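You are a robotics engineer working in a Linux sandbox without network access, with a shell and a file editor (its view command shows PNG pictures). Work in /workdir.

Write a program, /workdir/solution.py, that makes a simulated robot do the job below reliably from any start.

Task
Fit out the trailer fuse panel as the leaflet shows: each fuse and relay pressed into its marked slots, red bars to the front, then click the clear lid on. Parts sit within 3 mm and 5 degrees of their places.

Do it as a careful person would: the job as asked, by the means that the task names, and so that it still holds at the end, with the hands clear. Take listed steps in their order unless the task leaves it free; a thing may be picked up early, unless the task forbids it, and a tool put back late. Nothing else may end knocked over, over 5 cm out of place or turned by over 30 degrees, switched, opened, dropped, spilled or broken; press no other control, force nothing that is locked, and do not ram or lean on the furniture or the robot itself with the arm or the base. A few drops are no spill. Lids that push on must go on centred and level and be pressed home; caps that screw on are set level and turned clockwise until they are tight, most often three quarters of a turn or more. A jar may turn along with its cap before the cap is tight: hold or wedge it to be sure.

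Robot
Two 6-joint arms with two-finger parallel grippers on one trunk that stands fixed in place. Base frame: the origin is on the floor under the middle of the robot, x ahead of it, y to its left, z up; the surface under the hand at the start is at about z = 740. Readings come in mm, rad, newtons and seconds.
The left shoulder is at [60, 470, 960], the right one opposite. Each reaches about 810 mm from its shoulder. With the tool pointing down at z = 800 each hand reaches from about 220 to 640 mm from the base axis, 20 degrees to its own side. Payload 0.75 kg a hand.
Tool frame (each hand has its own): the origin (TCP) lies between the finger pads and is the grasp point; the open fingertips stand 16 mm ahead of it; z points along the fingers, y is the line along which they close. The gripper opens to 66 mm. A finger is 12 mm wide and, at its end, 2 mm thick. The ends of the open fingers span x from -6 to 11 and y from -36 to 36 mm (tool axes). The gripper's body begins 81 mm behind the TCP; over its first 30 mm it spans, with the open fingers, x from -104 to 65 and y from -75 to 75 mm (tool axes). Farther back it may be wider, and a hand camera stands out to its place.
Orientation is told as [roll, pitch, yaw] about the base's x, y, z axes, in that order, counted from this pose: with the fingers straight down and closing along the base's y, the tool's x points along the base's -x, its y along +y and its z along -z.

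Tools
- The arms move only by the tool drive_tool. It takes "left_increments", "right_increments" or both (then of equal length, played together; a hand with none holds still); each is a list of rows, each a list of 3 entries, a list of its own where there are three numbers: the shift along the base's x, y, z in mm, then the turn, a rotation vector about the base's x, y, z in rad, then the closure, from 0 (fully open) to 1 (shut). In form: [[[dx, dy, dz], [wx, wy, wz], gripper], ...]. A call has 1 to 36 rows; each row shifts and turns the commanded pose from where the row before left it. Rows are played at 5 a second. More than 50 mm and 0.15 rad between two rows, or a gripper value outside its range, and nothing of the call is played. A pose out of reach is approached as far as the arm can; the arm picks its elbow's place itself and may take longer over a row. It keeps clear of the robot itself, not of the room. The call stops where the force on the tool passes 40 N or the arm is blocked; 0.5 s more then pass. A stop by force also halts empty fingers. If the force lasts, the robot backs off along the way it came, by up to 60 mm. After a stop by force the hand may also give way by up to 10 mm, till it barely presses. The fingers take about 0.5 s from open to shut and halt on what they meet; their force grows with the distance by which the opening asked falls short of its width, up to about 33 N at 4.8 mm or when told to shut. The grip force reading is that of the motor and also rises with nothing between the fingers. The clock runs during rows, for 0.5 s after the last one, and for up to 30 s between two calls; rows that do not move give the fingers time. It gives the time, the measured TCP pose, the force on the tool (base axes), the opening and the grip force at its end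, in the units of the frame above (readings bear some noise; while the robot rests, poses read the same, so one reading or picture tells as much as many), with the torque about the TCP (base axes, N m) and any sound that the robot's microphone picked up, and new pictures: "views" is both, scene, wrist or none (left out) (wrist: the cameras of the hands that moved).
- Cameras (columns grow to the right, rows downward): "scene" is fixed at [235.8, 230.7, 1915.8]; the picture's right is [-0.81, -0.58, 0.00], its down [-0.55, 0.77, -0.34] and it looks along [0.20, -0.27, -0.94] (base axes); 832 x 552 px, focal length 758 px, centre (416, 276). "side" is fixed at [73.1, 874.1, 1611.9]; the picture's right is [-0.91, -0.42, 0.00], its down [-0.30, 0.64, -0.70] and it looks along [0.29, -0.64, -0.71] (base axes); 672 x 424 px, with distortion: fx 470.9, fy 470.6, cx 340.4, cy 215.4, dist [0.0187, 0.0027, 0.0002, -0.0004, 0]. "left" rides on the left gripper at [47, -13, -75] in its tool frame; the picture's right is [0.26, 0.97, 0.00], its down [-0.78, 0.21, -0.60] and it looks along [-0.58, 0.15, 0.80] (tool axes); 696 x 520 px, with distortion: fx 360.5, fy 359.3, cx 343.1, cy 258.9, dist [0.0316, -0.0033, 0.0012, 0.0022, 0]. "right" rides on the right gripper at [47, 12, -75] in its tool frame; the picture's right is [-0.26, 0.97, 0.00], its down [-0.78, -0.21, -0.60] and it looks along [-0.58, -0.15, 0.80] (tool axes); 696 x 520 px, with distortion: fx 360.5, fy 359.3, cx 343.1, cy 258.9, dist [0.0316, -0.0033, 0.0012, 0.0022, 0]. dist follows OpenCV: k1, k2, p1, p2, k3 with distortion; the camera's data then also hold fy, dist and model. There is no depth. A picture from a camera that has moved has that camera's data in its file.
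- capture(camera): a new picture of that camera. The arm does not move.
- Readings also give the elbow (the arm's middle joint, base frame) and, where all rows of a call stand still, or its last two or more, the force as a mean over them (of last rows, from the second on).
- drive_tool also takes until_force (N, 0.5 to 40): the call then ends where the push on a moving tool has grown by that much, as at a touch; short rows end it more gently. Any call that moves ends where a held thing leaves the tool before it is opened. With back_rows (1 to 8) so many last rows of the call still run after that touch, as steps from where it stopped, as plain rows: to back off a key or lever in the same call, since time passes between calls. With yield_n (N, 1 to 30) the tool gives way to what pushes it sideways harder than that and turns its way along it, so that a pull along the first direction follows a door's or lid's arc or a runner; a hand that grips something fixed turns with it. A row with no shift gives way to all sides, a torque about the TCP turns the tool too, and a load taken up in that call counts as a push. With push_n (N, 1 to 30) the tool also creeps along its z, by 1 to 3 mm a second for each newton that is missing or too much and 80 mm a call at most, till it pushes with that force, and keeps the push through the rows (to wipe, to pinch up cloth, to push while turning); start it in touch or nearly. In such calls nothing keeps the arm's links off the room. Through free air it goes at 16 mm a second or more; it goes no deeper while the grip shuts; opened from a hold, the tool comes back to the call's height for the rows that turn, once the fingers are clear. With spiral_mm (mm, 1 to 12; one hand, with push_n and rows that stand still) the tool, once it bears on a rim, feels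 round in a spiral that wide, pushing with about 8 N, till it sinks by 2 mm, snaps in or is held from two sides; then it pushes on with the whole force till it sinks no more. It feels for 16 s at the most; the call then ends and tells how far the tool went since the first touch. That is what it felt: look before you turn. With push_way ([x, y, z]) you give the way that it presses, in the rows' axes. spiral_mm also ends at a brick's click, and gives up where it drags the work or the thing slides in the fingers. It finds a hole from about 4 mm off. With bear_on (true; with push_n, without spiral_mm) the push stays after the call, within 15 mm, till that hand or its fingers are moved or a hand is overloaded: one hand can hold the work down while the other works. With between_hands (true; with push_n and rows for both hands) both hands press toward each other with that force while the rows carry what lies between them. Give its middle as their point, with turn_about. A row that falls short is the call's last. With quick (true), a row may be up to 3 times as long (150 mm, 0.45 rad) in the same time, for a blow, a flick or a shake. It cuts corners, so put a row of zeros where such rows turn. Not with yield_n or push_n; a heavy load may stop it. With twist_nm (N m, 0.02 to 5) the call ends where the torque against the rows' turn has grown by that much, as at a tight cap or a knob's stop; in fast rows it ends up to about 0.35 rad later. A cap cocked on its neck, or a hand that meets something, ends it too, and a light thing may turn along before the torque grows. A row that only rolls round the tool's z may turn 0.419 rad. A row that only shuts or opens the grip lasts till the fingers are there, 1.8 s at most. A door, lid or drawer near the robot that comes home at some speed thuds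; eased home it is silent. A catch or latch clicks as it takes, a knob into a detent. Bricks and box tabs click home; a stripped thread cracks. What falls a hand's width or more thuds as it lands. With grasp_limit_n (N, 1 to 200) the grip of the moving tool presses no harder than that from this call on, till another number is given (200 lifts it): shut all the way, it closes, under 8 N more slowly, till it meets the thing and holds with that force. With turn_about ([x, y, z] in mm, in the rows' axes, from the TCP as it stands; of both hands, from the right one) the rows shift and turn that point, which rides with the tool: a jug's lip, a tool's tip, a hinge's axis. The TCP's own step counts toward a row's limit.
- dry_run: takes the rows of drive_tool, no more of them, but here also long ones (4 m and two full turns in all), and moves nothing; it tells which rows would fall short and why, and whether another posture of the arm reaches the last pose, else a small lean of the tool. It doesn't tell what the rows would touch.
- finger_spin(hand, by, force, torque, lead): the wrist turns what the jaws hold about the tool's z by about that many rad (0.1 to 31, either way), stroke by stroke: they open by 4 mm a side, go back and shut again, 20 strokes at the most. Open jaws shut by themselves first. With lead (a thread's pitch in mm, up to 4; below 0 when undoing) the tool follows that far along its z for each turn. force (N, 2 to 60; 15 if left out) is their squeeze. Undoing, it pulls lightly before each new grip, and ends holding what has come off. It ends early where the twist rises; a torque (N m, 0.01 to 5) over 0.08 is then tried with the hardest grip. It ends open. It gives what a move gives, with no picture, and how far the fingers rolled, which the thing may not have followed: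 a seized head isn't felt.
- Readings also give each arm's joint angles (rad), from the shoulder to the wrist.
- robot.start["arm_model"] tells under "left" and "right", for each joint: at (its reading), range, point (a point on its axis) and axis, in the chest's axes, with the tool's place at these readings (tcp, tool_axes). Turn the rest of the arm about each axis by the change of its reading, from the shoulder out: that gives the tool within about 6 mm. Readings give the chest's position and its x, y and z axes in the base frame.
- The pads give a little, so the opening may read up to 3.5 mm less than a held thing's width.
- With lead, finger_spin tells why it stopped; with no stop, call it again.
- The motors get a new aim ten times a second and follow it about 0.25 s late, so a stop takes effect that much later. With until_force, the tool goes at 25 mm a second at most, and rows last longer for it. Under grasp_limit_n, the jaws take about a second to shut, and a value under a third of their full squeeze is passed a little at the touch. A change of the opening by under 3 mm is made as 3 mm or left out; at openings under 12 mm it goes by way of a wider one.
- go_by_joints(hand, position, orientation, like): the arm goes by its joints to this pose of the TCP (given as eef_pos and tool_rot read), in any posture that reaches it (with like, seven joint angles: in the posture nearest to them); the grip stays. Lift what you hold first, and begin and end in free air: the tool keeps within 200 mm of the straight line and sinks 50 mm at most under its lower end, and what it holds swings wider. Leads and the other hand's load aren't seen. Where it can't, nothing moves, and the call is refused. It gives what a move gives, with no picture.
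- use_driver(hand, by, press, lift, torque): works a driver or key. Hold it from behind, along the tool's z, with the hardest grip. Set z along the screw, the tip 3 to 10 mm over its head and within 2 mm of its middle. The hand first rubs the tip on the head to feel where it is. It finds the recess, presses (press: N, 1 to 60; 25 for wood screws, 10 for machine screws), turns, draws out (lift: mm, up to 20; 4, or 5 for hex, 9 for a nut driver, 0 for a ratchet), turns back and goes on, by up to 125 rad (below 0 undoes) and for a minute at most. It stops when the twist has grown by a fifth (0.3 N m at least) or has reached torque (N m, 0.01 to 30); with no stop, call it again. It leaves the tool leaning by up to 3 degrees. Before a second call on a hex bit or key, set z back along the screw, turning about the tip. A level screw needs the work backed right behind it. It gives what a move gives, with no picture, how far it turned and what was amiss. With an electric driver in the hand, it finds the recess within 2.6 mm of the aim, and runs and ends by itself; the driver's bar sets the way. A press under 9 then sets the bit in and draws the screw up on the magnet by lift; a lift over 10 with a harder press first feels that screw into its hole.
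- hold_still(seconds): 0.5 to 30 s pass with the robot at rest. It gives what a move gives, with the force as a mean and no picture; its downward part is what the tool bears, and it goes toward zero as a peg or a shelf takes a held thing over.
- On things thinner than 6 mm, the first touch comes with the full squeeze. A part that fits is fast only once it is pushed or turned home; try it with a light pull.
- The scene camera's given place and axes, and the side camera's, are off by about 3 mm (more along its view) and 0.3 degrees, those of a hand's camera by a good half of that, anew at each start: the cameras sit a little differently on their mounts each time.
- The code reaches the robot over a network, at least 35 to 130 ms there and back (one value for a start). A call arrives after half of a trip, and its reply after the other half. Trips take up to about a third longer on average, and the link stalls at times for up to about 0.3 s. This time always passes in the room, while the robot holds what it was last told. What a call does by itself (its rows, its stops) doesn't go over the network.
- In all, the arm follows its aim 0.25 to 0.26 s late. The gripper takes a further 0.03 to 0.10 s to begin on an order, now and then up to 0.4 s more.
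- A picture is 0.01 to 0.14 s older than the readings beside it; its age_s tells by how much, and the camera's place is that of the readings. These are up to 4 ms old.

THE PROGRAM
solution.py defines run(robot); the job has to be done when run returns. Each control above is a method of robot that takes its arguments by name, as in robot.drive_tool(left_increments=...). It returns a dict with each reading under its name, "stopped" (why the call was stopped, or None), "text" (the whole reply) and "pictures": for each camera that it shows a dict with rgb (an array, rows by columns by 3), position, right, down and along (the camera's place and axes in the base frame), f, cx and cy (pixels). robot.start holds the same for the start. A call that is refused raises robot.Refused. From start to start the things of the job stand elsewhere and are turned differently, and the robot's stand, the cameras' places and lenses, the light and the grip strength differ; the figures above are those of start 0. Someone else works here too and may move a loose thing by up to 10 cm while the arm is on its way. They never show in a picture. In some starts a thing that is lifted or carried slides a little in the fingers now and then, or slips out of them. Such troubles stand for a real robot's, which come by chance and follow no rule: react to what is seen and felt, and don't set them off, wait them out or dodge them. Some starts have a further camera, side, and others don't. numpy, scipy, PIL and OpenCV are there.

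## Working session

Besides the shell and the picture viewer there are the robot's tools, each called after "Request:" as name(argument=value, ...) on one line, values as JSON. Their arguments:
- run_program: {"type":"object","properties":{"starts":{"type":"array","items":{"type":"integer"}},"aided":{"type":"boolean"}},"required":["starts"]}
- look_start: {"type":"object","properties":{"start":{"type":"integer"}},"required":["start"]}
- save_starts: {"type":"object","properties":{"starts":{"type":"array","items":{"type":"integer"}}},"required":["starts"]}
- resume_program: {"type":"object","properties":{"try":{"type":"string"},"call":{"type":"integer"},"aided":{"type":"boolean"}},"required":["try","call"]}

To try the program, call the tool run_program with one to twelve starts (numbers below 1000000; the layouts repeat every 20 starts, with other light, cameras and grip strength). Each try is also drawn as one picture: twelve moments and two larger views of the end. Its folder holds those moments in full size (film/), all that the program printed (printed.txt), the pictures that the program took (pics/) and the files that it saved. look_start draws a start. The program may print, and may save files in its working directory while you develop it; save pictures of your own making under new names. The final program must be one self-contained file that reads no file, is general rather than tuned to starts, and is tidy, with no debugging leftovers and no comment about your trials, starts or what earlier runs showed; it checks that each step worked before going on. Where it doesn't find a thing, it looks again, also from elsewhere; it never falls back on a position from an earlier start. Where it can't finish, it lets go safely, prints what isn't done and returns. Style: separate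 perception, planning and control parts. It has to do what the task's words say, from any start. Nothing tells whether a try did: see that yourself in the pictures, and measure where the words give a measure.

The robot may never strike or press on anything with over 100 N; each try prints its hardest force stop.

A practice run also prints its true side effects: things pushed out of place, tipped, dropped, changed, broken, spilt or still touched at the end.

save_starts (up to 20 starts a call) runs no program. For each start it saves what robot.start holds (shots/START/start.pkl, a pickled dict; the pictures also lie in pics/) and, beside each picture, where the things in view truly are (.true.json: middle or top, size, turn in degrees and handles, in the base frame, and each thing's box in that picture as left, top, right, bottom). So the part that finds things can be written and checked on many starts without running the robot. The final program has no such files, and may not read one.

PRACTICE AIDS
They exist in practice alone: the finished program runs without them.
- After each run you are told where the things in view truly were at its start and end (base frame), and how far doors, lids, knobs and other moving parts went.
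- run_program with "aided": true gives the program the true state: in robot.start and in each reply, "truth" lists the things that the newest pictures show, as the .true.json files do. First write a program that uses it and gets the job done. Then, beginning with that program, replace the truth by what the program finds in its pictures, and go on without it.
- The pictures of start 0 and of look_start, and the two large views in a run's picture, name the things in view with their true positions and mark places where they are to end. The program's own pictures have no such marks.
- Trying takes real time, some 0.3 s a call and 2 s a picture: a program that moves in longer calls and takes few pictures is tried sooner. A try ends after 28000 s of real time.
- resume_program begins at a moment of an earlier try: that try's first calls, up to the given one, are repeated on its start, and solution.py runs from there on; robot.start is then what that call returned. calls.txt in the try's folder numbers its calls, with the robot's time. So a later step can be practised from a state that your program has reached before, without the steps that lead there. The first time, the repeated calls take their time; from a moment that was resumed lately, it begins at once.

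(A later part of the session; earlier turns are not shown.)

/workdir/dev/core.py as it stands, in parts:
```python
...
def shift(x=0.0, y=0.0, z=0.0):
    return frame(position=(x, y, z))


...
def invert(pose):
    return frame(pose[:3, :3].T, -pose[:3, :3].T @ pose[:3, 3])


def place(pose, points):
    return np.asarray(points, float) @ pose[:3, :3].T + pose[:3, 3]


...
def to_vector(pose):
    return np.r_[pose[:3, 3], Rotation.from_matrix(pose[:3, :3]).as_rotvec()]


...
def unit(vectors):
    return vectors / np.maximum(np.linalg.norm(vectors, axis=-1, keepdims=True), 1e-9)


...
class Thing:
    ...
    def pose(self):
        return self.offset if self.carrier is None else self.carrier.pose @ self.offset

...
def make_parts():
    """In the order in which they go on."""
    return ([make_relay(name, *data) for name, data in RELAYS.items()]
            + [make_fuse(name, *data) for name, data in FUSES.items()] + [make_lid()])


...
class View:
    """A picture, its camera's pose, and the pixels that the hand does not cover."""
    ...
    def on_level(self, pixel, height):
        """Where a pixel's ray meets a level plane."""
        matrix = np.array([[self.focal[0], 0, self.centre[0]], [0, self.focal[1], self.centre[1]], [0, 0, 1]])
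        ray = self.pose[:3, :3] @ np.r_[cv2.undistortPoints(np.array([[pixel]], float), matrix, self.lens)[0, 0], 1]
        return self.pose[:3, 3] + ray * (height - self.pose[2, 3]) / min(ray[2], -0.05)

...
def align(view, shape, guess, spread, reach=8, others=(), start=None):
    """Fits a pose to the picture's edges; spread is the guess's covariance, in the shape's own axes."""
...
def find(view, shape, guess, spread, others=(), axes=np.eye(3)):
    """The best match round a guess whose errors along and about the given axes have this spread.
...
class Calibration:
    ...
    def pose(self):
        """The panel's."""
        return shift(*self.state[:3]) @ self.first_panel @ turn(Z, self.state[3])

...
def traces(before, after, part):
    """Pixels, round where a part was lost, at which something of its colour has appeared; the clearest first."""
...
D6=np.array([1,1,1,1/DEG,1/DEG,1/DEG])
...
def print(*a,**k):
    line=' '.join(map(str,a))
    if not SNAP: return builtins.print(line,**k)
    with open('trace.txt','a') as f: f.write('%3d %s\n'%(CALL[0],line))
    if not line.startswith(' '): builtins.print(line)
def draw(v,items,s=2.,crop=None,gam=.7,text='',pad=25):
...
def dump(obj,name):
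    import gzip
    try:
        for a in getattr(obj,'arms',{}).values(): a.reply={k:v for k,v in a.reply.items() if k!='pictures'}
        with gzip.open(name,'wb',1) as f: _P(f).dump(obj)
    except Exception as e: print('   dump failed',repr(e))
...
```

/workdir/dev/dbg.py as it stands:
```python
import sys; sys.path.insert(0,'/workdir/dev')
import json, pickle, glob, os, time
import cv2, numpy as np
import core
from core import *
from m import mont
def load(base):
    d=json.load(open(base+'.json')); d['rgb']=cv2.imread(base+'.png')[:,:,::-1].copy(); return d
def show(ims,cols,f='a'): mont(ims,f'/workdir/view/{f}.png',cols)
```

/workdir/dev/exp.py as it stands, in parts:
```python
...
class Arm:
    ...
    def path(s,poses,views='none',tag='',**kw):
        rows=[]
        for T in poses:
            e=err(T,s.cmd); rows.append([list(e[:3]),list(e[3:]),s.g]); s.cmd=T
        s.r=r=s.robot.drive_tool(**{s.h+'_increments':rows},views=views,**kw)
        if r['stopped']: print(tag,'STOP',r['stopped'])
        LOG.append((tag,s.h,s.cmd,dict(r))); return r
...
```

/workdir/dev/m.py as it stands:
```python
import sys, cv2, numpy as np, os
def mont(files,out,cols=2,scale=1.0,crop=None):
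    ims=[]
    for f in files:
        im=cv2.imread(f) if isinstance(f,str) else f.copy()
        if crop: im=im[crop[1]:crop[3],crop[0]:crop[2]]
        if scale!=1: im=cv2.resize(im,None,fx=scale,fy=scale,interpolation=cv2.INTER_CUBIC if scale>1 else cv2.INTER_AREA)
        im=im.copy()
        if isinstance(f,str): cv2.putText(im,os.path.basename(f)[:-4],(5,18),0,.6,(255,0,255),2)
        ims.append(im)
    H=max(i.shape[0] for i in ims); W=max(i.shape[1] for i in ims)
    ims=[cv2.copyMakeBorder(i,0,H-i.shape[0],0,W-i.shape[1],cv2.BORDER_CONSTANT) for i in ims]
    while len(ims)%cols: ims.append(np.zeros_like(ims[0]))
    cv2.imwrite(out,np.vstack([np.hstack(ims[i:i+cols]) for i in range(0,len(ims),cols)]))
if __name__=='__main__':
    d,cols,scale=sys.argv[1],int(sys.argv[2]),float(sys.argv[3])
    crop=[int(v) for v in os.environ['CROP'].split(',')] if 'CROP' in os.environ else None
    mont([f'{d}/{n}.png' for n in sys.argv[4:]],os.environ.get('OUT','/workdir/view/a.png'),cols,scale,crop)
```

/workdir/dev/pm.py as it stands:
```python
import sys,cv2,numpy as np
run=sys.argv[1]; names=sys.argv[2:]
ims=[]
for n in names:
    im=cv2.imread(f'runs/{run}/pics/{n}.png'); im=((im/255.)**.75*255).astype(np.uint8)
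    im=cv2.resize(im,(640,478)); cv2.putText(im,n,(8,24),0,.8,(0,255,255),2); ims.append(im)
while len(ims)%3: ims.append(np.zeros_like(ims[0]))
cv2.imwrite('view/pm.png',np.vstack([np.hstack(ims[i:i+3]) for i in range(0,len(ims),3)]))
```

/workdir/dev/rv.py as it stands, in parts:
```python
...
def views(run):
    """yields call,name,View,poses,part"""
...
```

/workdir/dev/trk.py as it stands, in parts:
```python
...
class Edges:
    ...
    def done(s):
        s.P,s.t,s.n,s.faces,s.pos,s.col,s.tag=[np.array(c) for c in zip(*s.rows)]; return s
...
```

```bash
cd /workdir; sed 's/np.float64//g;s/np.int64//g' runs/044_start106/trace.txt | sed -n 176,260p | grep -v "follow the" | cut -c1-130 | head -40; ls runs/044_start106/pics | grep -v json | sed -n 38,62p | tr '\n' ' '; ls runs/044_start106/ | grep "^v1[2-5]"
```

```text
236    recognise 0.38 0.44 [468.5  32.3 749.1] 3
236 Trying again, since the TURN relay is not to be seen.
244    recognise 0.38 0.44 [467.7  33.  749.1] 4
244 Trying again, since the TURN relay is not to be seen.
252    recognise 0.36 0.42 [467.2  31.5 749.5] 11
252 Trying again, since the TURN relay is not to be seen.
260    recognise 0.51 0.55 [509.6  22.6 781.9] 15
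260   == the TURN relay left [ -0.   -2.8  23.1  31.3 -31.3  86. ]
265    locate 0.52 129 0.52 [-3.  -4.8  4.2 -1.5  1.3 -6.5]
265 Trying again, since the TURN relay is not where it was.
275    recognise 0.71 0.84 [517.2  25.9 781.7] 3
275   == the TURN relay left [ -0.   -1.4  23.4  23.5 -23.5  87.8]
280    locate 0.81 187 0.72 [ 0.6  0.  -0.2 -1.4 -2.2 -2.4]
282    locate 0.84 188 0.77 [ 0.3  0.1 -0.2 -0.1  0.   0.1]
282    reach [ 0.6 -0.9  0.3  0.1 -0.2 -0. ] [ 1.1 -0.8  1.2]
283    shut 26.5 [-1.3  1.7  2.6]
285    hold 0.84 188 [-0.4  0.  -0.1 -0.1  0.2  0.1]
285    place True [-52.  24.   0.   0.   0.   0.]
288    panel ((1.0), (78), array([-0.9,  0.1,  0.4, -0.1, -0.1, -0.1]))
288    hold 0.86 193 [-0.3 -0.1 -0.2 -0.1  0.1  0.1]
288    hover [ 4.8 -8.9 -0.6  0.1 -0.2  0.7]
290    panel ((1.0), (84), array([ 0., -0.,  0.,  0., -0.,  0.]))
290    hold 0.88 197 [-0.3 -0.1 -0.2 -0.1  0.1  0.1]
290    hover [ 2.1  4.  -0.2  0.3 -0.1  0.3]
291    peck [-1.5 -1.5  0.2  0.   0.  -0.5] [-0.2  0.8  2.5]
292    panel ((0.97), (63), array([-0.1, -0.1, -0.1,  0. ,  0. ,  0. ]))
292    hold 0.83 185 [-0.3 -0.2 -0.2 -0.2  0.1  0.1]
293    peck [-1.6 -1.3  0.2  0.2 -0.1 -0.1] [ 0.2 -0.7  2.8]
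294    peck [-1.1 -1.   0.1  0.2 -0.  -0.1] [ 0.4 -0.3  2.1]
295    panel ((1.0), (65), array([-0.1,  0. ,  0.1,  0. , -0. , -0. ]))
295    hold 0.81 179 [-0.3 -0.1 -0.2 -0.2  0.1  0.1]
296    peck [ 0.7 -0.9  0.3 -0.1 -0.2 -0.1] [-2.4  4.7  3.6]
297    peck [ 0.1  0.3  2.  -0.2  0.1 -0.1] [-0.9  1.5  2.5]
298    panel ((0.89), (56), array([ 0. , -0.1, -0.2,  0. ,  0. ,  0. ]))
298    hold 0.84 185 [-0.3 -0.1 -0.2 -0.2  0.1  0.1]
299    push 1 0 [-0.4  0.2 -7.8 -0.2  0.3 -0. ] [-1.5  0.8  5.3]
300    push 3 0 [-0.6  0.4 -6.8 -0.1  0.3 -0.2] [-3.2  2.7  8.7]
301    push 6 0 [-0.4  0.3 -5.  -0.2  0.5 -0.1] [-3.2  3.3 11.1]
302    push 10 0 [-0.4  0.4 -4.1 -0.2  0.7  0.2] [-0.5 -0.5 16.2]
303    push 14 0 [-0.8  0.3 -3.4 -0.3  0.7 -0. ] [-0.9  0.1 20.7]
129_scene.png 135_right.png 137_right.png 141_right.png 144_right.png 147_right.png 152_right.png 154_scene.png 159_left.png 163_scene.png 168_left.png 172_scene.png 174_left.png 176_left.png 178_left.png 181_scene.png 183_left.png 185_left.png 187_left.png 190_scene.png 192_left.png 194_left.png 196_left.png 198_scene.png 200_left.png v123_locate.jpg
v123_panel.jpg
v130_locate.jpg
v138_locate.jpg
v148_seek0.jpg
v148_seek1.jpg
v148_seek2.jpg
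v156_seek0.jpg
v156_seek1.jpg
v156_seek2.jpg
```

```bash
cd /workdir; python3 dev/pm.py 044_start106 152_right 154_scene 159_left 168_left 172_scene 174_left
```

```text
(no output)
```

View /workdir/view/pm.png

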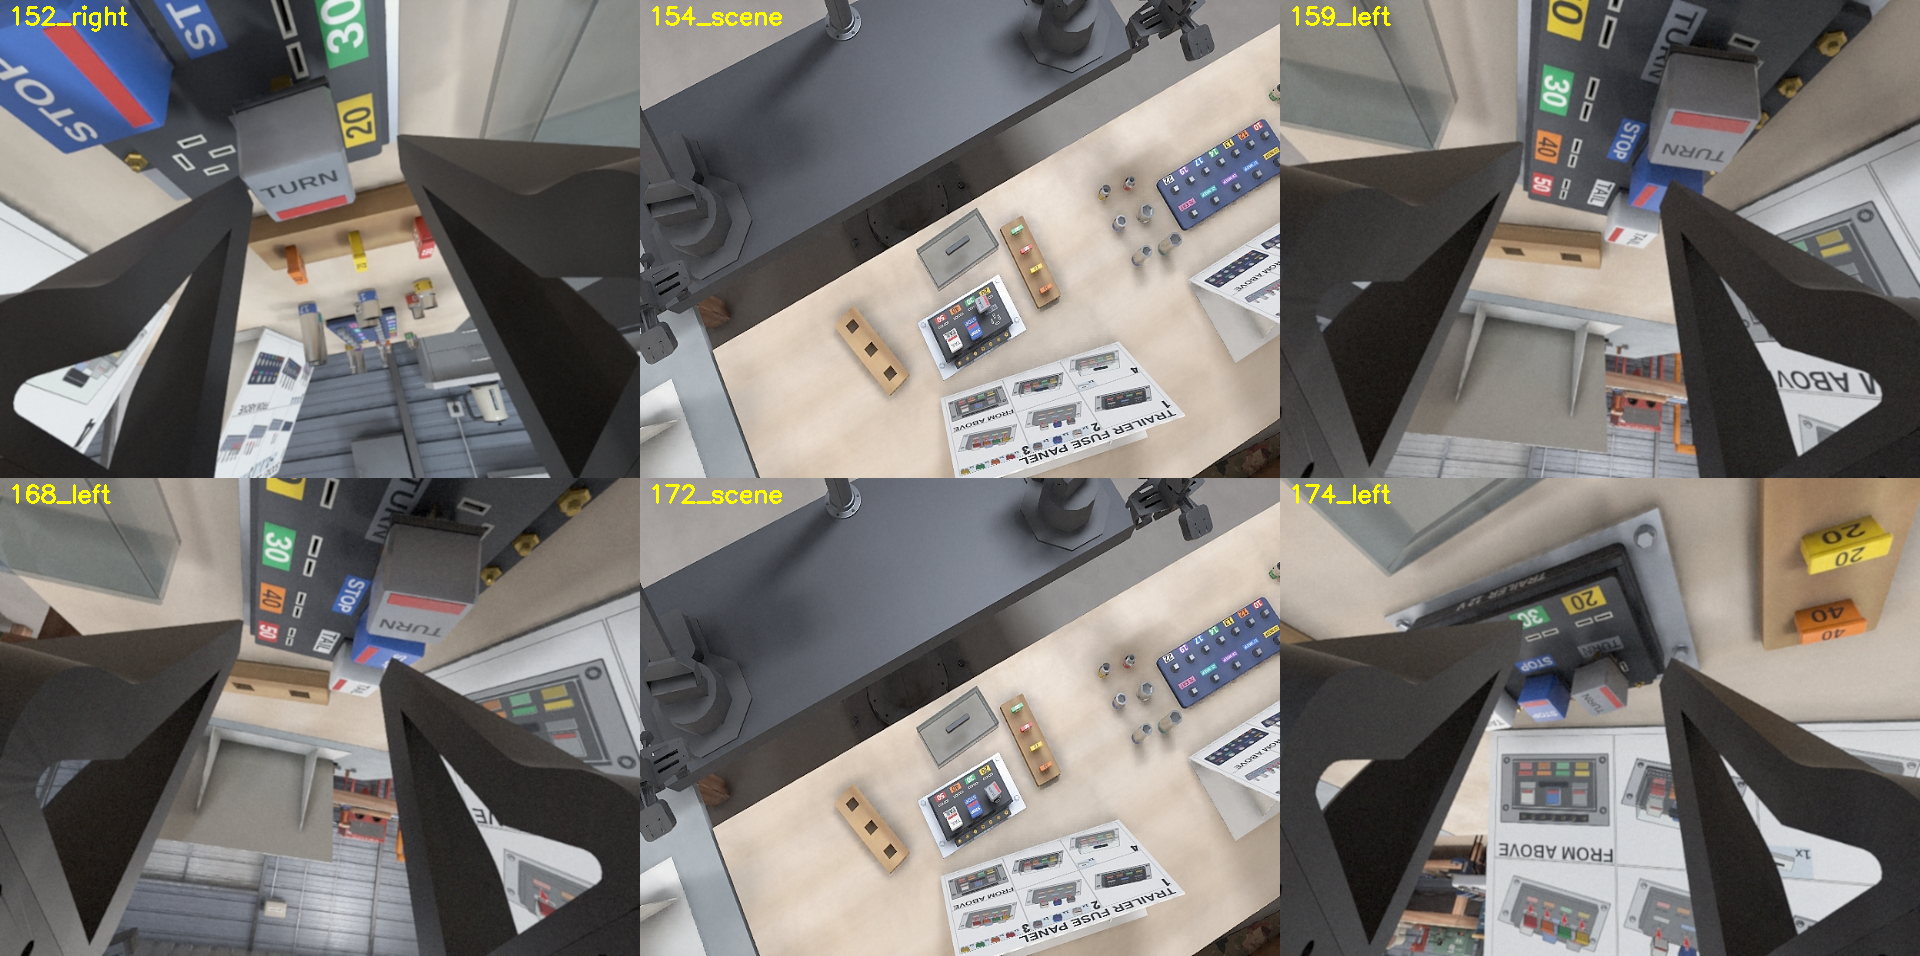

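```bash
cd /workdir/dev; cat rv.py; cat > t91.py <<'E'
from dbg import *
R='/workdir/runs/044_start106/'
part=make_parts()[2]; part.offset=shift(485,8,781)
a,b=View(load(R+'pics/154_scene')),View(load(R+'pics/172_scene')); f=View(load(R+'pics/004_scene'))
for before in (a,f):
    print([ (p,b.on_level(p,800).round()) for p in traces(before,b,part)])
LOG=pickle.load(open(R+'log.pkl','rb'))
pics=sorted(glob.glob(R+'pics/*_right.json'))
print([os.path.basename(p)[:3] for p in pics][:30])
print([(e[1],e[2]) for e in LOG if e[0]=='view'][:50])
E
python3 t91.py
```

```text
from dbg import *
import re
def views(run):
    """yields call,name,View,poses,part"""
    L=pickle.load(open(f'{run}/log.pkl','rb'))
    pics=sorted(f[:-4] for f in glob.glob(f'{run}/pics/*.png') if re.search('_(left|right).png',f) and '/000_' not in f)
    calls=[e[1] for e in L if e[0]=='drive_tool' and e[2].get('views')=='wrist']
    pic=dict(zip(calls,pics)); parts={p.name:p for p in make_parts()}; starts=[]
    for l in open(f'{run}/trace.txt'):
        m=re.match(r'\s*(\d+)\s+== (.*?) (left|right)',l)
        if m: starts.append((int(m[1]),parts[m[2]]))
    for e in L:
        if e[0]!='view': continue
        _,c,name,pose,riders,poses=e[:6]
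        def mk(c=c,pose=pose,riders=riders):
            v=View(load(pic[c]),pose)
            for o in riders: v.cover(FINGER,pose@o)
            return v
        yield c,name,mk,poses,([None]+[p for k,p in starts if k<c])[-1]
NAMES={RELAY:'plug-in relay',FUSE:'maxi fuse',LID:'clear panel lid'}
MID={RELAY:7.5,FUSE:4.45,LID:29.6}
PANELS={0:(550,-30),1:(450,-80),2:(400,-80),3:(450,-30),4:(450,20),5:(450,-180),6:(500,-30),7:(400,-30),8:(400,-130),9:(450,20),10:(450,-80),11:(400,-80),12:(450,-30),13:(400,-180),14:(500,-180),15:(450,-30),16:(400,20),17:(500,-80),18:(500,-30),19:(500,-30)}
def true_part(L,c,part,pose):
    r=[e for e in L if e[0]=='drive_tool' and e[1]==c][0][3]
    mid=place(pose,(0,0,MID[part.kind]))
    T=[t for t in r.get('truth') or [] if t['name']==NAMES[part.kind]]
    if not T: return None
    t=min(T,key=lambda t:length(t['centre']-mid))
    return t if length(t['centre']-mid)<15 else None
def panel_error(run,c=None):
    L=pickle.load(open(f'{run}/log.pkl','rb')); s=int(run.split('start')[-1])%20
    P=[e[5][0] for e in L if e[0]=='view' and e[2] in('panel','survey') and (c is None or e[1]<=c)][-1]
    return shift(*PANELS[s],770)@turn(Z,-90*DEG)@invert(P)
[((446, 356), array([495.,   8., 800.])), ((464, 369), array([529.,  24., 800.])), ((443, 378), array([526., -15., 800.]))]
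[((456, 363), array([514.,  17., 800.])), ((417, 394), array([529., -66., 800.])), ((397, 404), array([ 528., -103.,  800.]))]
['000', '019', '022', '024', '027', '037', '040', '043', '048', '050', '053', '056', '067', '077', '079', '082', '086', '088', '091', '094', '098', '101', '105', '108', '112', '114', '127', '135', '137', '141']
[(5, 'panel'), (7, 'panel'), (9, 'panel'), (11, 'panel'), (14, 'panel'), (16, 'panel'), (18, 'panel'), (20, 'panel'), (27, 'locate'), (29, 'locate'), (32, 'hold'), (35, 'panel'), (35, 'hold'), (37, 'panel'), (37, 'hold'), (39, 'panel'), (39, 'hold'), (42, 'panel'), (42, 'hold'), (51, 'panel'), (51, 'locate'), (58, 'locate'), (60, 'locate'), (63, 'hold'), (66, 'panel'), (66, 'hold'), (68, 'panel'), (68, 'hold'), (70, 'panel'), (70, 'hold'), (73, 'panel'), (73, 'hold'), (76, 'panel'), (76, 'hold'), (79, 'panel'), (79, 'hold'), (82, 'panel'), (82, 'hold'), (85, 'panel'), (85, 'hold'), (88, 'panel'), (88, 'hold'), (90, 'panel'), (90, 'hold'), (101, 'panel'), (101, 'locate'), (108, 'locate'), (110, 'locate'), (113, 'hold'), (116, 'panel')]
```

```bash
cd /workdir/dev; cat > t92.py <<'E'
from rv import *
R='/workdir/runs/044_start106'
L=pickle.load(open(R+'/log.pkl','rb'))
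G={(e[1],e[2]):e[6] for e in L if e[0]=='view'}
ims=[]
for c,name,mk,poses,part in views(R):
    if name!='hold' or c not in (63,66,68,73,88): continue
    v=mk(); guess=G[c,name]; tool_y=(v.pose@v.riders[0][1])[:3,1]
    across=unit(np.cross(tool_y,Z)); axes=np.array([across,np.cross(Z,across),Z])@guess[:3,:3]
    print(c,'ray',unit(place(invert(guess),v.pose[:3,3])-part.shape.middle).round(2),'tool z',(guess[:3,:3].T@(v.pose@v.riders[0][1])[:3,2]).round(2))
    for sp in ([2.5,1.5,6,.007,.02,.007],[2.5,1.5,6,.007,.1,.007],[2.5,1.5,6,.05,.2,.05]):
        g=find(v,part.shape,guess,sp,(),axes)
        print('  ',round(g.share,2),g.count,to_vector(invert(guess)@g.pose)*D6)
    a=align(v,part.shape,g.pose,[8,8,8,.1,.1,.1],5)
    print('   free',round(a.share,2),a.count,to_vector(invert(guess)@a.pose)*D6)
    ims.append(draw(v,[(part.shape,poses[0])],400,'auto',pad=40,text=str(c)))
    ims.append(draw(v,[(part.shape,a.pose)],400,'auto',pad=40,text='free'))
show(ims[:8],4)
E
python3 t92.py
```

```text
63 ray [ 0.8 -0.1  0.5] tool z [-0.6  0.  -0.8]
   0.92 208 [-0.1  0.  -0.2 -0.1 -0.1 -0.1]
   0.93 209 [-0.1  0.  -0.2 -0.1 -0.1 -0.1]
   0.93 210 [-0.1  0.  -0.2 -0.1 -0.2 -0.2]
   free 0.93 209 [-0.1  0.  -0.2 -0.1 -0.2 -0.2]
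66 ray [ 0.8 -0.1  0.5] tool z [-0.6  0.  -0.8]
   0.67 149 [-0.6 -0.1 -7.3 -0.3  1.1 -0.2]
   0.86 189 [-1.8 -0.1 -6.7 -0.2  7.6 -0.1]
   0.87 191 [-1.8 -0.1 -6.7 -0.3  7.6 -0.2]
   free 0.87 191 [-2.  -0.  -6.8 -0.3  7.6 -0.2]
68 ray [ 0.8 -0.1  0.5] tool z [-0.6  0.  -0.8]
   0.69 154 [-0.6 -0.1 -7.3 -0.3  1.1 -0.2]
   0.84 185 [-1.8 -0.1 -6.7 -0.3  7.5 -0.2]
   0.85 186 [-1.8 -0.1 -6.6 -0.4  7.5 -0.1]
   free 0.84 183 [-1.9 -0.1 -6.8 -0.4  7.5 -0.1]
73 ray [ 0.8 -0.1  0.5] tool z [-0.6  0.  -0.8]
   0.66 147 [-0.6 -0.1 -7.2 -0.4  1.2 -0.2]
   0.85 187 [-1.7 -0.1 -6.7 -0.3  7.4 -0.2]
   0.85 186 [-1.7 -0.1 -6.7 -0.4  7.4 -0.1]
   free 0.84 184 [-1.9 -0.1 -6.8 -0.4  7.4 -0.1]
88 ray [ 0.8 -0.1  0.5] tool z [-0.6 -0.  -0.8]
   0.65 145 [-0.6 -0.1 -7.2 -0.4  1.1 -0.2]
   0.83 182 [-1.7 -0.  -6.7 -0.2  7.3 -0.1]
   0.86 189 [-1.7 -0.2 -6.6 -0.6  7.4  0.1]
   free 0.84 184 [-1.9 -0.1 -6.7 -0.5  7.4 -0. ]
```

View /workdir/view/a.png

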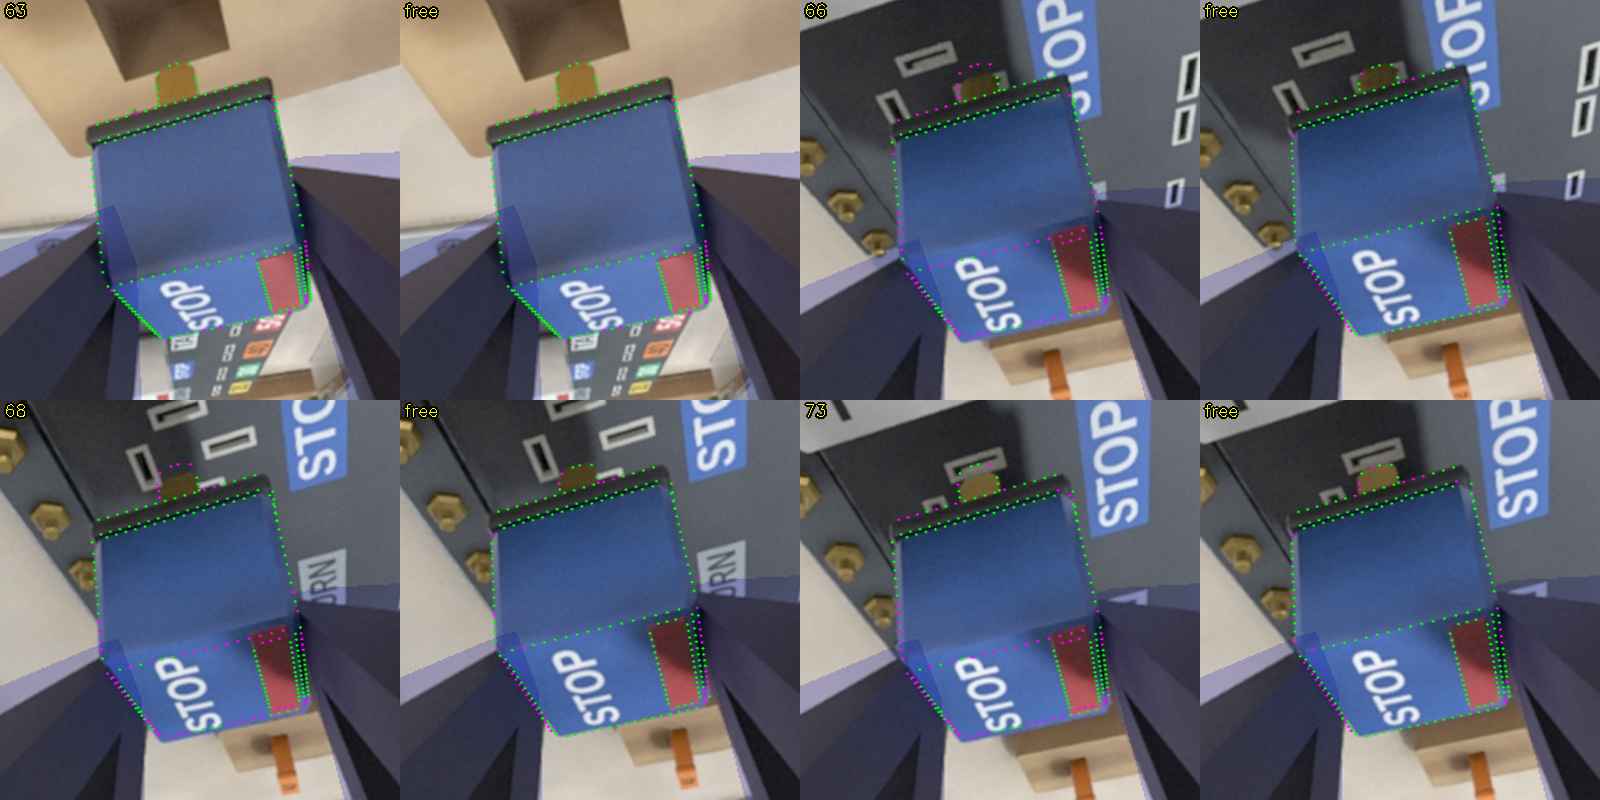

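```bash
cd /workdir/dev; nproc; cat > t93.py <<'E'
import os
os.environ['OMP_NUM_THREADS']='1'; os.environ['OPENBLAS_NUM_THREADS']='1'
from rv import *
cv2.setNumThreads(1)
from multiprocessing import Pool
def one(R):
    L=pickle.load(open(R+'/log.pkl','rb')); out=[]; done=set()
    G={(e[1],e[2]):e[6] for e in L if e[0]=='view'}
    for c,name,mk,poses,part in views(R):
        if name!='hold' or c in done: continue
        done.add(c)
        v=mk(); guess=G[c,name]; tool_y=(v.pose@v.riders[0][1])[:3,1]
        across=unit(np.cross(tool_y,Z)); axes=np.array([across,np.cross(Z,across),Z])@guess[:3,:3]
        row=[]
        for sp in ([2.5,1.5,6,.007,.02,.007],[2.5,1.5,6,.007,.1,.007],[2.5,1.5,6,.05,.2,.05]):
            g=find(v,part.shape,guess,sp,(),axes); row.append((g.share,g.count,g.merit,to_vector(invert(guess)@g.pose)*D6))
        out.append((R.split('/')[-1],c,part.name,row))
    return out
if __name__=='__main__':
    runs=sorted(glob.glob('/workdir/runs/04[34]_*')+glob.glob('/workdir/runs/036_*'))
    with Pool(os.cpu_count()) as p: res=sum(p.map(one,runs,1),[])
    pickle.dump(res,open('t93.pkl','wb')); print(len(res))
E
time python3 t93.py
```

```text
2
1016
real	5m30.201s
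user	10m36.065s
sys	0m16.829s
```

```bash
cd /workdir/dev; python3 - <<'E'
import pickle,numpy as np
np.set_printoptions(suppress=True,precision=1,linewidth=200)
res=pickle.load(open('t93.pkl','rb'))
for kind in ('relay','fuse','lid'):
    r=[x for x in res if kind in x[2]]
    d=np.array([[x[3][1][0]-x[3][0][0],x[3][2][0]-max(x[3][0][0],x[3][1][0])] for x in r])
    print(kind,len(r),np.percentile(d[:,0],[50,90,95,99,100]).round(2).tolist(),np.percentile(d[:,1],[50,90,95,99,100]).round(2).tolist())
for run,c,name,row in res:
    if max(row[1][0],row[2][0]-.03)-row[0][0]>0.07: print(run,c,name,' | '.join('%.2f %s'%(s,v) for s,n,m,v in row))
E
```

```text
relay 374 [0.0, 0.01, 0.02, 0.18, 0.2] [0.0, 0.02, 0.03, 0.04, 0.06]
fuse 492 [0.0, 0.03, 0.05, 0.09, 0.14] [0.01, 0.05, 0.07, 0.1, 0.16]
lid 150 [0.0, 0.01, 0.01, 0.04, 0.06] [-0.0, 0.01, 0.01, 0.05, 0.09]
036_start61 124 the 50 A fuse 0.65 [-0.5 -0.  -0.1  0.2 -0.6  0.1] | 0.72 [-0.8  0.  -0.3  0.2  1.1  0.3] | 0.76 [-0.9  0.  -0.3  0.3  1.2  0.5]
036_start63 223 the 20 A fuse 0.72 [-0.1  0.   0.2 -0.1  0.  -0.2] | 0.72 [-0.1  0.   0.2 -0.1  0.  -0.2] | 0.84 [ 0.6 -0.3  0.2 -0.8 -4.4 -1. ]
036_start66 100 the TURN relay 0.75 [ 0.  -1.6 -3.7 -2.6 -0.2 -0.2] | 0.86 [-0.  -2.4 -3.7 -5.4 -0.1 -0.2] | 0.88 [-0.  -2.4 -3.7 -5.4 -0.1 -0.4]
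036_start66 102 the TURN relay 0.76 [ 0.1 -1.5 -3.7 -2.3 -0.3 -0.3] | 0.88 [ 0.  -2.4 -3.6 -5.5 -0.2 -0.2] | 0.88 [-0.  -2.4 -3.6 -5.5 -0.1 -0.5]
036_start66 152 the 50 A fuse 0.67 [0.7 0.5 0.1 0.  1.  0. ] | 0.67 [0.7 0.5 0.1 0.  1.1 0.1] | 0.79 [ 0.6 -0.4  0.6 -1.3 -0.5 -1.2]
036_start67 37 the TAIL relay 0.66 [-0.3  0.4 -3.   1.   0.  -0.1] | 0.75 [-0.3  0.6 -2.8  1.7  0.  -0.2] | 0.76 [-0.3  0.6 -2.9  1.7 -0.1 -0.3]
036_start67 39 the TAIL relay 0.67 [-0.3  0.4 -3.   1.1  0.1 -0.1] | 0.77 [-0.3  0.6 -3.   1.4  0.1 -0.1] | 0.77 [-0.3  0.6 -3.   1.5  0.  -0.3]
036_start71 125 the 50 A fuse 0.57 [ 1.4 -0.1  0.5  0.2 -0.6 -0.1] | 0.71 [ 1.5  0.2 -2.2 -0.2 -5.3 -0.2] | 0.66 [ 0.3 -0.2 -0.1  0.7  0.2  2.4]
043_start117 62 the STOP relay 0.75 [-0.9 -0.  -7.7  0.8 -1.   0.2] | 0.85 [-0.1  0.2 -7.3  1.3 -3.1  0.2] | 0.88 [-0.2  0.6 -7.3  2.2 -3.1 -0.3]
043_start117 159 the 50 A fuse 0.61 [ 0.3  0.1 -0.8 -0.  -0.8 -0.1] | 0.70 [ 0.1  0.2 -2.4 -0.2 -3.1  0.2] | 0.72 [ 0.1  0.1 -2.4 -0.3 -3.   0.5]
043_start117 242 the 30 A fuse 0.77 [ 0.2 -0.3 -0.6  0.3  2.4  0. ] | 0.78 [-0.1 -0.3 -0.7  0.3  2.7  0.1] | 0.90 [-1.   0.7 -3.3 -0.2 12.4  5.1]
044_start101 210 the 20 A fuse 0.81 [ 0.3  0.2  0.5 -0.2 -0.2  0.2] | 0.89 [ 0.1  0.2  0.3 -0.2  1.1  0.3] | 0.88 [ 0.   0.2  0.3 -0.3  1.2  0.5]
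044_start105 40 the TAIL relay 0.69 [-0.5 -0.1 -3.2  1.7  0.3 -0. ] | 0.77 [-0.5  0.1 -3.   2.3  0.3 -0. ] | 0.78 [-0.4  0.2 -3.3  2.   0.1 -0.2]
044_start105 233 the 50 A fuse 0.69 [ 1.5 -0.4  0.4 -0.2  0.3 -0.2] | 0.79 [-1.4 -0.   1.4  0.3 -3.9  0.4] | 0.89 [-2.  -1.3  0.5  1.   0.1 -5.8]
044_start106 66 the STOP relay 0.67 [-0.6 -0.1 -7.3 -0.3  1.1 -0.2] | 0.86 [-1.8 -0.1 -6.7 -0.2  7.6 -0.1] | 0.87 [-1.8 -0.1 -6.7 -0.3  7.6 -0.2]
044_start106 68 the STOP relay 0.69 [-0.6 -0.1 -7.3 -0.3  1.1 -0.2] | 0.84 [-1.8 -0.1 -6.7 -0.3  7.5 -0.2] | 0.85 [-1.8 -0.1 -6.6 -0.4  7.5 -0.1]
044_start106 70 the STOP relay 0.67 [-0.6 -0.  -7.3 -0.3  1.2 -0.2] | 0.84 [-1.8 -0.  -6.7 -0.2  7.5 -0.1] | 0.83 [-1.8 -0.1 -6.7 -0.3  7.5 -0.1]
044_start106 73 the STOP relay 0.66 [-0.6 -0.1 -7.2 -0.4  1.2 -0.2] | 0.85 [-1.7 -0.1 -6.7 -0.3  7.4 -0.2] | 0.85 [-1.7 -0.1 -6.7 -0.4  7.4 -0.1]
044_start106 76 the STOP relay 0.67 [-0.7 -0.1 -7.3 -0.4  1.1 -0.2] | 0.84 [-1.8 -0.1 -6.7 -0.3  7.4 -0.2] | 0.85 [-1.8 -0.1 -6.7 -0.4  7.4 -0.1]
044_start106 79 the STOP relay 0.67 [-0.5 -0.1 -7.2 -0.4  0.9 -0.2] | 0.84 [-1.7 -0.1 -6.7 -0.3  7.4 -0.1] | 0.85 [-1.7 -0.1 -6.7 -0.5  7.4 -0. ]
044_start106 82 the STOP relay 0.67 [-0.6 -0.1 -7.2 -0.4  1.1 -0.2] | 0.85 [-1.7 -0.1 -6.7 -0.3  7.3 -0.1] | 0.85 [-1.7 -0.1 -6.6 -0.4  7.4 -0.1]
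044_start106 85 the STOP relay 0.69 [-0.7 -0.1 -7.3 -0.3  1.3 -0.2] | 0.85 [-1.7 -0.1 -6.6 -0.3  7.4 -0.1] | 0.85 [-1.7 -0.1 -6.6 -0.5  7.4 -0.1]
044_start106 88 the STOP relay 0.65 [-0.6 -0.1 -7.2 -0.4  1.1 -0.2] | 0.83 [-1.7 -0.  -6.7 -0.2  7.3 -0.1] | 0.86 [-1.7 -0.2 -6.6 -0.6  7.4  0.1]
044_start106 90 the STOP relay 0.62 [-0.4 -0.  -7.1 -0.3  0.8 -0.2] | 0.82 [-1.7 -0.1 -6.6 -0.4  7.2 -0.1] | 0.82 [-1.7 -0.2 -6.6 -0.5  7.2  0. ]
044_start106 392 the 30 A fuse 0.60 [-0.1 -0.4  1.1  0.  -0.7  0.1] | 0.70 [ 0.1 -0.2 -1.2 -0.2  3.7 -0. ] | 0.69 [-0.6 -0.1 -2.  -0.6  6.4  1.1]
044_start107 131 the 50 A fuse 0.56 [ 0.6  0.4 -0.3 -0.1  0.2 -0.4] | 0.63 [ 0.1  0.6 -2.  -0.3  3.9 -0.1] | 0.69 [-1.3 -0.2 -2.3 -2.4  6.8  0.1]
044_start107 133 the 50 A fuse 0.58 [-0.2  0.2  0.1 -0.3  0.8 -0.3] | 0.60 [-0.2  0.2  0.1 -0.3  0.9 -0.3] | 0.70 [-0.7  0.3 -2.5 -1.5  6.   0.4]
044_start107 194 the 30 A fuse 0.53 [-0.3 -0.   1.3 -0.2  0.   0.1] | 0.62 [-0.6  0.1 -1.7 -0.6  4.2 -0.1] | 0.60 [-0.8  0.   0.4 -0.6  1.9  1. ]
044_start107 198 the 30 A fuse 0.56 [-0.3  0.1  0.3 -0.2  1.1  0.2] | 0.65 [-0.4  0.3 -2.  -0.3  4.1 -0.1] | 0.68 [ 2.2  1.6 -3.9 -0.2  1.6  1.5]
044_start108 131 the 50 A fuse 0.67 [ 0.7  0.3  0.5  0.2  0.2 -0.1] | 0.67 [ 0.7  0.3  0.5  0.2  0.2 -0.1] | 0.77 [ 1.8  0.5 -2.1 -1.  -7.  -2.4]
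044_start109 167 the 40 A fuse 0.71 [ 0.5  0.2 -0.4  0.3  0.2 -0.3] | 0.76 [-0.1  0.2 -1.8 -0.3  3.  -0. ] | 0.82 [ 0.5  0.1 -0.5  0.3  0.2 -1.1]
044_start109 169 the 40 A fuse 0.71 [-0.2 -0.1 -0.  -0.1  1.1 -0.2] | 0.80 [-0.3  0.1 -1.4 -0.3  2.9 -0. ] | 0.79 [-0.3  0.1 -2.  -0.6  3.6  0.2]
044_start110 140 the 50 A fuse 0.68 [ 0.7  0.   0.2 -0.1 -0.1  0.2] | 0.73 [ 1.2  0.1 -0.5 -0.3 -2.8 -0.3] | 0.80 [ 1.4  0.2 -0.9 -0.7 -4.  -1.2]
044_start110 198 the 30 A fuse 0.66 [ 0.3 -0.2  0.4 -0.3 -0.1 -0.2] | 0.66 [ 0.3 -0.2  0.4 -0.3 -0.1 -0.2] | 0.82 [-0.9 -0.1 -1.4 -1.5  5.7  1.5]
044_start110 200 the 30 A fuse 0.65 [ 0.3 -0.2  0.4 -0.3 -0.2 -0. ] | 0.65 [ 1.3  0.1 -0.  -0.1 -2.3 -0. ] | 0.75 [-0.8 -0.1 -1.4 -1.4  5.6  1.6]
044_start110 202 the 30 A fuse 0.66 [ 0.3 -0.2  0.3 -0.3 -0.1 -0.1] | 0.64 [ 1.1  0.1  0.  -0.2 -1.8 -0. ] | 0.77 [-0.7 -0.1 -1.4 -1.4  5.5  1.4]
```

```bash
cd /workdir; python3 - <<'E'
import glob,re,numpy as np
rows=[]
for f in sorted(glob.glob('runs/036_*/trace.txt')+glob.glob('runs/04[34]_*/trace.txt')):
    name=None;final=False;pushes=[]
    for l in open(f):
        m=re.match(r'\s*(\d+)\s+== (.*?) (left|right) \[(.*)\]',l)
        if m: name=m[2]; g=np.array(m[4].split(),float)
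        if ' place ' in l: final='True' in l; pushes=[]
        m=re.match(r'\s*(\d+)\s+push (\d+) (-?\d+) \[(.*?)\] \[(.*?)\]',l)
        if m: pushes.append((int(m[2]),float(m[4].split()[2]),float(m[5].split()[2])))
        m=re.match(r'\s*(\d+)\s+eased \[(.*?)\]',l)
        if m and final: rows.append((f.split('/')[1],name,float(m[2].split()[2]),pushes[-1][0],g,pushes))
for k in ('relay','fuse','lid'):
    r=[x for x in rows if k in x[1]]
    print(k,len(r),np.percentile([x[2] for x in r],[0,10,50,90,97,100]).round(1),np.unique([x[3] for x in r],return_counts=True))
for x in rows:
    if 'fuse' in x[1] and (x[2]>1.3 or x[3]>14 or any(z>-1 for f,z,F in x[5][:-1])): print(x[0],x[1],x[2],x[4].tolist(),[(f,z) for f,z,F in x[5]])
E
```

```text
relay 79 [-0.5 -0.1  0.2  0.5  0.6  0.7] (array([14, 18, 21]), array([ 8, 54, 17]))
fuse 106 [-0.5  0.2  0.5  0.9  1.2  1.4] (array([ 6, 10, 14, 21]), array([ 2, 39, 63,  2]))
lid 26 [-1.3 -0.8 -0.1  0.2  0.6  1.4] (array([10, 14, 18]), array([ 1, 12, 13]))
036_start60 the 30 A fuse 0.7 [-3.5, 0.0, 20.8, 0.0, -45.0, 0.0] [(1, -9.3), (3, -7.9), (6, -5.2), (10, -3.9), (14, 0.9), (1, -1.1), (3, -0.9), (6, 0.0), (10, 1.0), (14, 1.2), (18, 1.4), (21, 1.4), (24, 1.4), (18, 1.4), (18, 1.3), (27, 2.1), (21, 2.0), (21, 1.4)]
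036_start60 the 30 A fuse 1.2 [2.1, -0.0, 21.3, 54.1, -0.0, 171.7] [(1, -9.3), (3, -7.9), (6, -5.2), (10, -3.9), (14, 0.9), (1, -1.1), (3, -0.9), (6, 0.0), (10, 1.0), (14, 1.2), (18, 1.4), (21, 1.4), (24, 1.4), (18, 1.4), (18, 1.3), (27, 2.1), (21, 2.0), (21, 1.4)]
036_start68 the 50 A fuse 0.6 [1.4, -0.0, 21.4, 46.6, -0.0, 173.9] [(1, -5.0), (3, -3.8), (6, -0.9), (10, 0.6)]
044_start105 the 50 A fuse 1.1 [-1.6, 0.0, 21.4, 15.7, -0.0, 179.3] [(1, -8.3), (3, -5.1), (6, -3.8), (10, 1.2), (14, 1.3), (18, 1.4), (21, 1.4), (24, 1.2), (18, 1.3), (18, 1.2), (27, 1.3), (21, 1.8), (21, 1.1)]
044_start105 the 50 A fuse 1.4 [-4.8, 0.0, 20.0, 0.0, -55.0, 0.0] [(1, -4.3), (3, -2.7), (6, 0.4), (10, 0.9), (14, 1.4)]
```

```bash
cd /workdir; sed 's/np.float64//g;s/np.int64//g' runs/036_start60/trace.txt | grep -v "follow the" | awk '/== the 30/{f=1} f' | head -75 | cut -c1-130 | grep -v " panel "
```

```text
278   == the 30 A fuse left [ -3.5   0.   20.8   0.  -45.    0. ]
283    locate 0.7 135 0.78 [ 1.2  1.  -0.1 -0.   0.  -0.6]
284    reach [ 5.5 -0.7  2.4 -0.1 -0.6  0.3] [-4.7  2.1  2.4]
285    reach [ 1.1 -1.1  1.8  0.  -0.1  0. ] [-3.3  1.7  2. ]
287    locate 0.73 139 0.95 [ 0.2 -0.2  0.2 -0.1 -0.1 -0.7]
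287    reach [-0.4 -0.7  1.1 -0.  -0.  -0.7] [-3.7  1.6  2.3]
288    shut 7.0 [-2.1  1.1  2.2]
290    hold 0.79 126 [ 0.  -0.  -0.1 -0.   0.2 -0.5]
290    place True [-19. -21.   0.   0.   0.   0.]
293    hold 0.79 124 [ 0.2  0.1 -0.1 -0.  -0.1  0. ]
293    hover [-3.6 -4.9  0.2  0.2 -1.2 -0.3]
295    hold 0.75 114 [ 0.1  0.1 -0.1  0.   0.  -0. ]
295    hover [ 1.4 -0.2 -0.3 -0.1 -0.   0.4]
296    peck [ 0.  -0.4  2.4  0.2 -0.1 -0.1] [-3.7  2.9  3.6]
297    hold 0.76 94 [ 0.3  0.2 -0.2  0.1 -0.1 -0. ]
298    push 1 0 [-0.5  0.4 -9.3  0.5  0.4  0.1] [0.2 0.3 3.9]
299    push 3 0 [-0.3  0.7 -7.9  0.6  0.2  0.2] [-2.5  2.3  7. ]
300    push 6 0 [-0.5  0.6 -5.2  0.5  0.2  0.1] [ 0.6 -0.1  8. ]
301    push 10 0 [-0.6  0.5 -3.9  0.7  0.2 -0. ] [-2.1  2.6 13.7]
302    !! drive_tool None ['heard: snap']
302    push 14 0 [-0.6 -0.1  0.9  0.5  0.2 -0.1] [ 1.6 -1.2 14.7]
303    eased [-0.4 -0.1  0.7  0.5  0.1 -0.2] [0.9 0.6 4.4]
306    locate 0.55 92 0.87 [-1.3 -1.  -0.3  0.1  0.3 -1.4]
306 Trying again, since the 30 A fuse is not where it was.
309   == the 30 A fuse right [  2.1  -0.   21.3  54.1  -0.  171.7]
314    locate 0.73 149 0.77 [-0.1 -0.4 -0.  -0.3 -0.3  0. ]
316    locate 0.7 123 0.95 [ 0.1  0.2 -0.2  0.3 -0.  -0.2]
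316    reach [ 0.8 -0.1  1.3 -0.1 -0.1 -0.2] [1.2 0.9 1.2]
317    shut 7.0 [-2.7 -1.4  1.6]
318    pull 0 0.1925246364950226 [ 0.2  2.4 -3.4]
319    pull 4 0.7624874973901115 [ 0.8  2.5 -5.7]
320    pull 8 1.9538070657818025 [ 1.4  1.6 -7.5]
321    pull 12 2.9250534109546606 [ -3.   -2.  -10.1]
323    push 1 0 [-0.5  0.8 -1.1  0.2 -0.4  0.1] [-4.  -4.5  8.1]
324    push 3 0 [-0.5  0.5 -0.9  0.2 -0.4  0.2] [-5.  -4.3  9.1]
325    push 6 0 [-0.8  0.   0.  -0.1 -0.5  0.4] [ 0.6 -0.7 10.3]
326    push 10 0 [-1.1  0.   1.  -0.1 -0.5  0.4] [ 1.1  0.2 15.7]
327    push 14 0 [-1.   0.2  1.2 -0.2 -0.6  0.5] [-1.9 -1.7 18.2]
328    push 18 0 [-1.2  0.1  1.4 -0.2 -0.5  0.4] [-3.5 -2.9 21.8]
329    push 21 0 [-1.3 -0.1  1.4 -0.3 -0.5  0.4] [ 4.1  1.9 25.9]
330    push 24 0 [-1.1  0.2  1.4 -0.4 -0.5  0.3] [ 0.6  0.4 25.9]
331    push 18 3 [-1.3  0.7  1.4  2.5 -0.8  0.4] [-3.8 -3.4 22.4]
332    push 18 -3 [-1.1 -1.1  1.3 -3.3 -0.7  0.2] [ 3.4  1.6 21.8]
333    push 27 0 [-1.2 -0.3  2.1 -1.  -0.6  0.5] [-2.4 -1.5 27.2]
334    push 21 5 [-1.2  1.2  2.   4.7 -0.6  0.2] [-4.3 -3.3 24.2]
335    push 21 -5 [-1.2 -1.4  1.4 -6.  -0.8  0.3] [ 4.3  1.2 24.6]
336    eased [-0.3 -0.2  1.2 -0.3 -0.5  0.3] [-4.9 -3.   3.4]
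337    pull 0 0.35394102068539723 [-2.2  0.3 -4. ]
338    pull 4 1.312481389235927 [-3.1 -0.7 -6.7]
339    pull 8 1.4059487034014637 [-1.7 -0.6 -7.9]
340    pull 12 1.813434944526648 [-2.2 -1.6 -9.5]
344    locate 0.75 132 1.0 [-1.4 -0.3  0.5  0.2 -0.2  0.2]
344    left at [-0.2  1.4  0.5 -0.2 -0.2  0.2]
346   == the lid right [  2.1  -0.   61.3  54.1  -0.  171.7]
351    locate 0.77 312 0.73 [ 0.3 -1.1 -1.   0.  -0.2 -1.1]
353    locate 0.68 234 0.34 [-0.5  0.4  0.4  0.1 -0.3  0. ]
353    reach [ 1.9  0.5  0.9 -0.2 -0.2  0.1] [-1.2 -0.9  3.8]
355    locate 0.72 247 0.64 [ 0.1 -0.7 -0.2 -0.1  0.1 -0.1]
355    reach [ 0.2  0.7  0.8  0.1 -0.3  0. ] [-2.  -2.   3.7]
356    shut 11.3 [-1.2 -1.1  3.5]
358    hold 0.8 252 [-0.7 -0.1  0.1  0.2  0.6 -0.1]
358    place True [ 0.  0. -8.  0.  0.  0.]
361    hold 0.74 222 [-0.5 -0.1  0.1  0.1  0.6 -0. ]
361    hover [ 5.   0.  16.1  0.5 -2.6 -0.7]
363    hold 0.78 247 [-0.5 -0.2  0.1  0.1  0.5 -0. ]
363    hover [-0.3  0.9  1.   0.3 -0.1 -0.1]
365    hold 0.77 242 [-0.5 -0.2  0.1  0.   0.6 -0. ]
```

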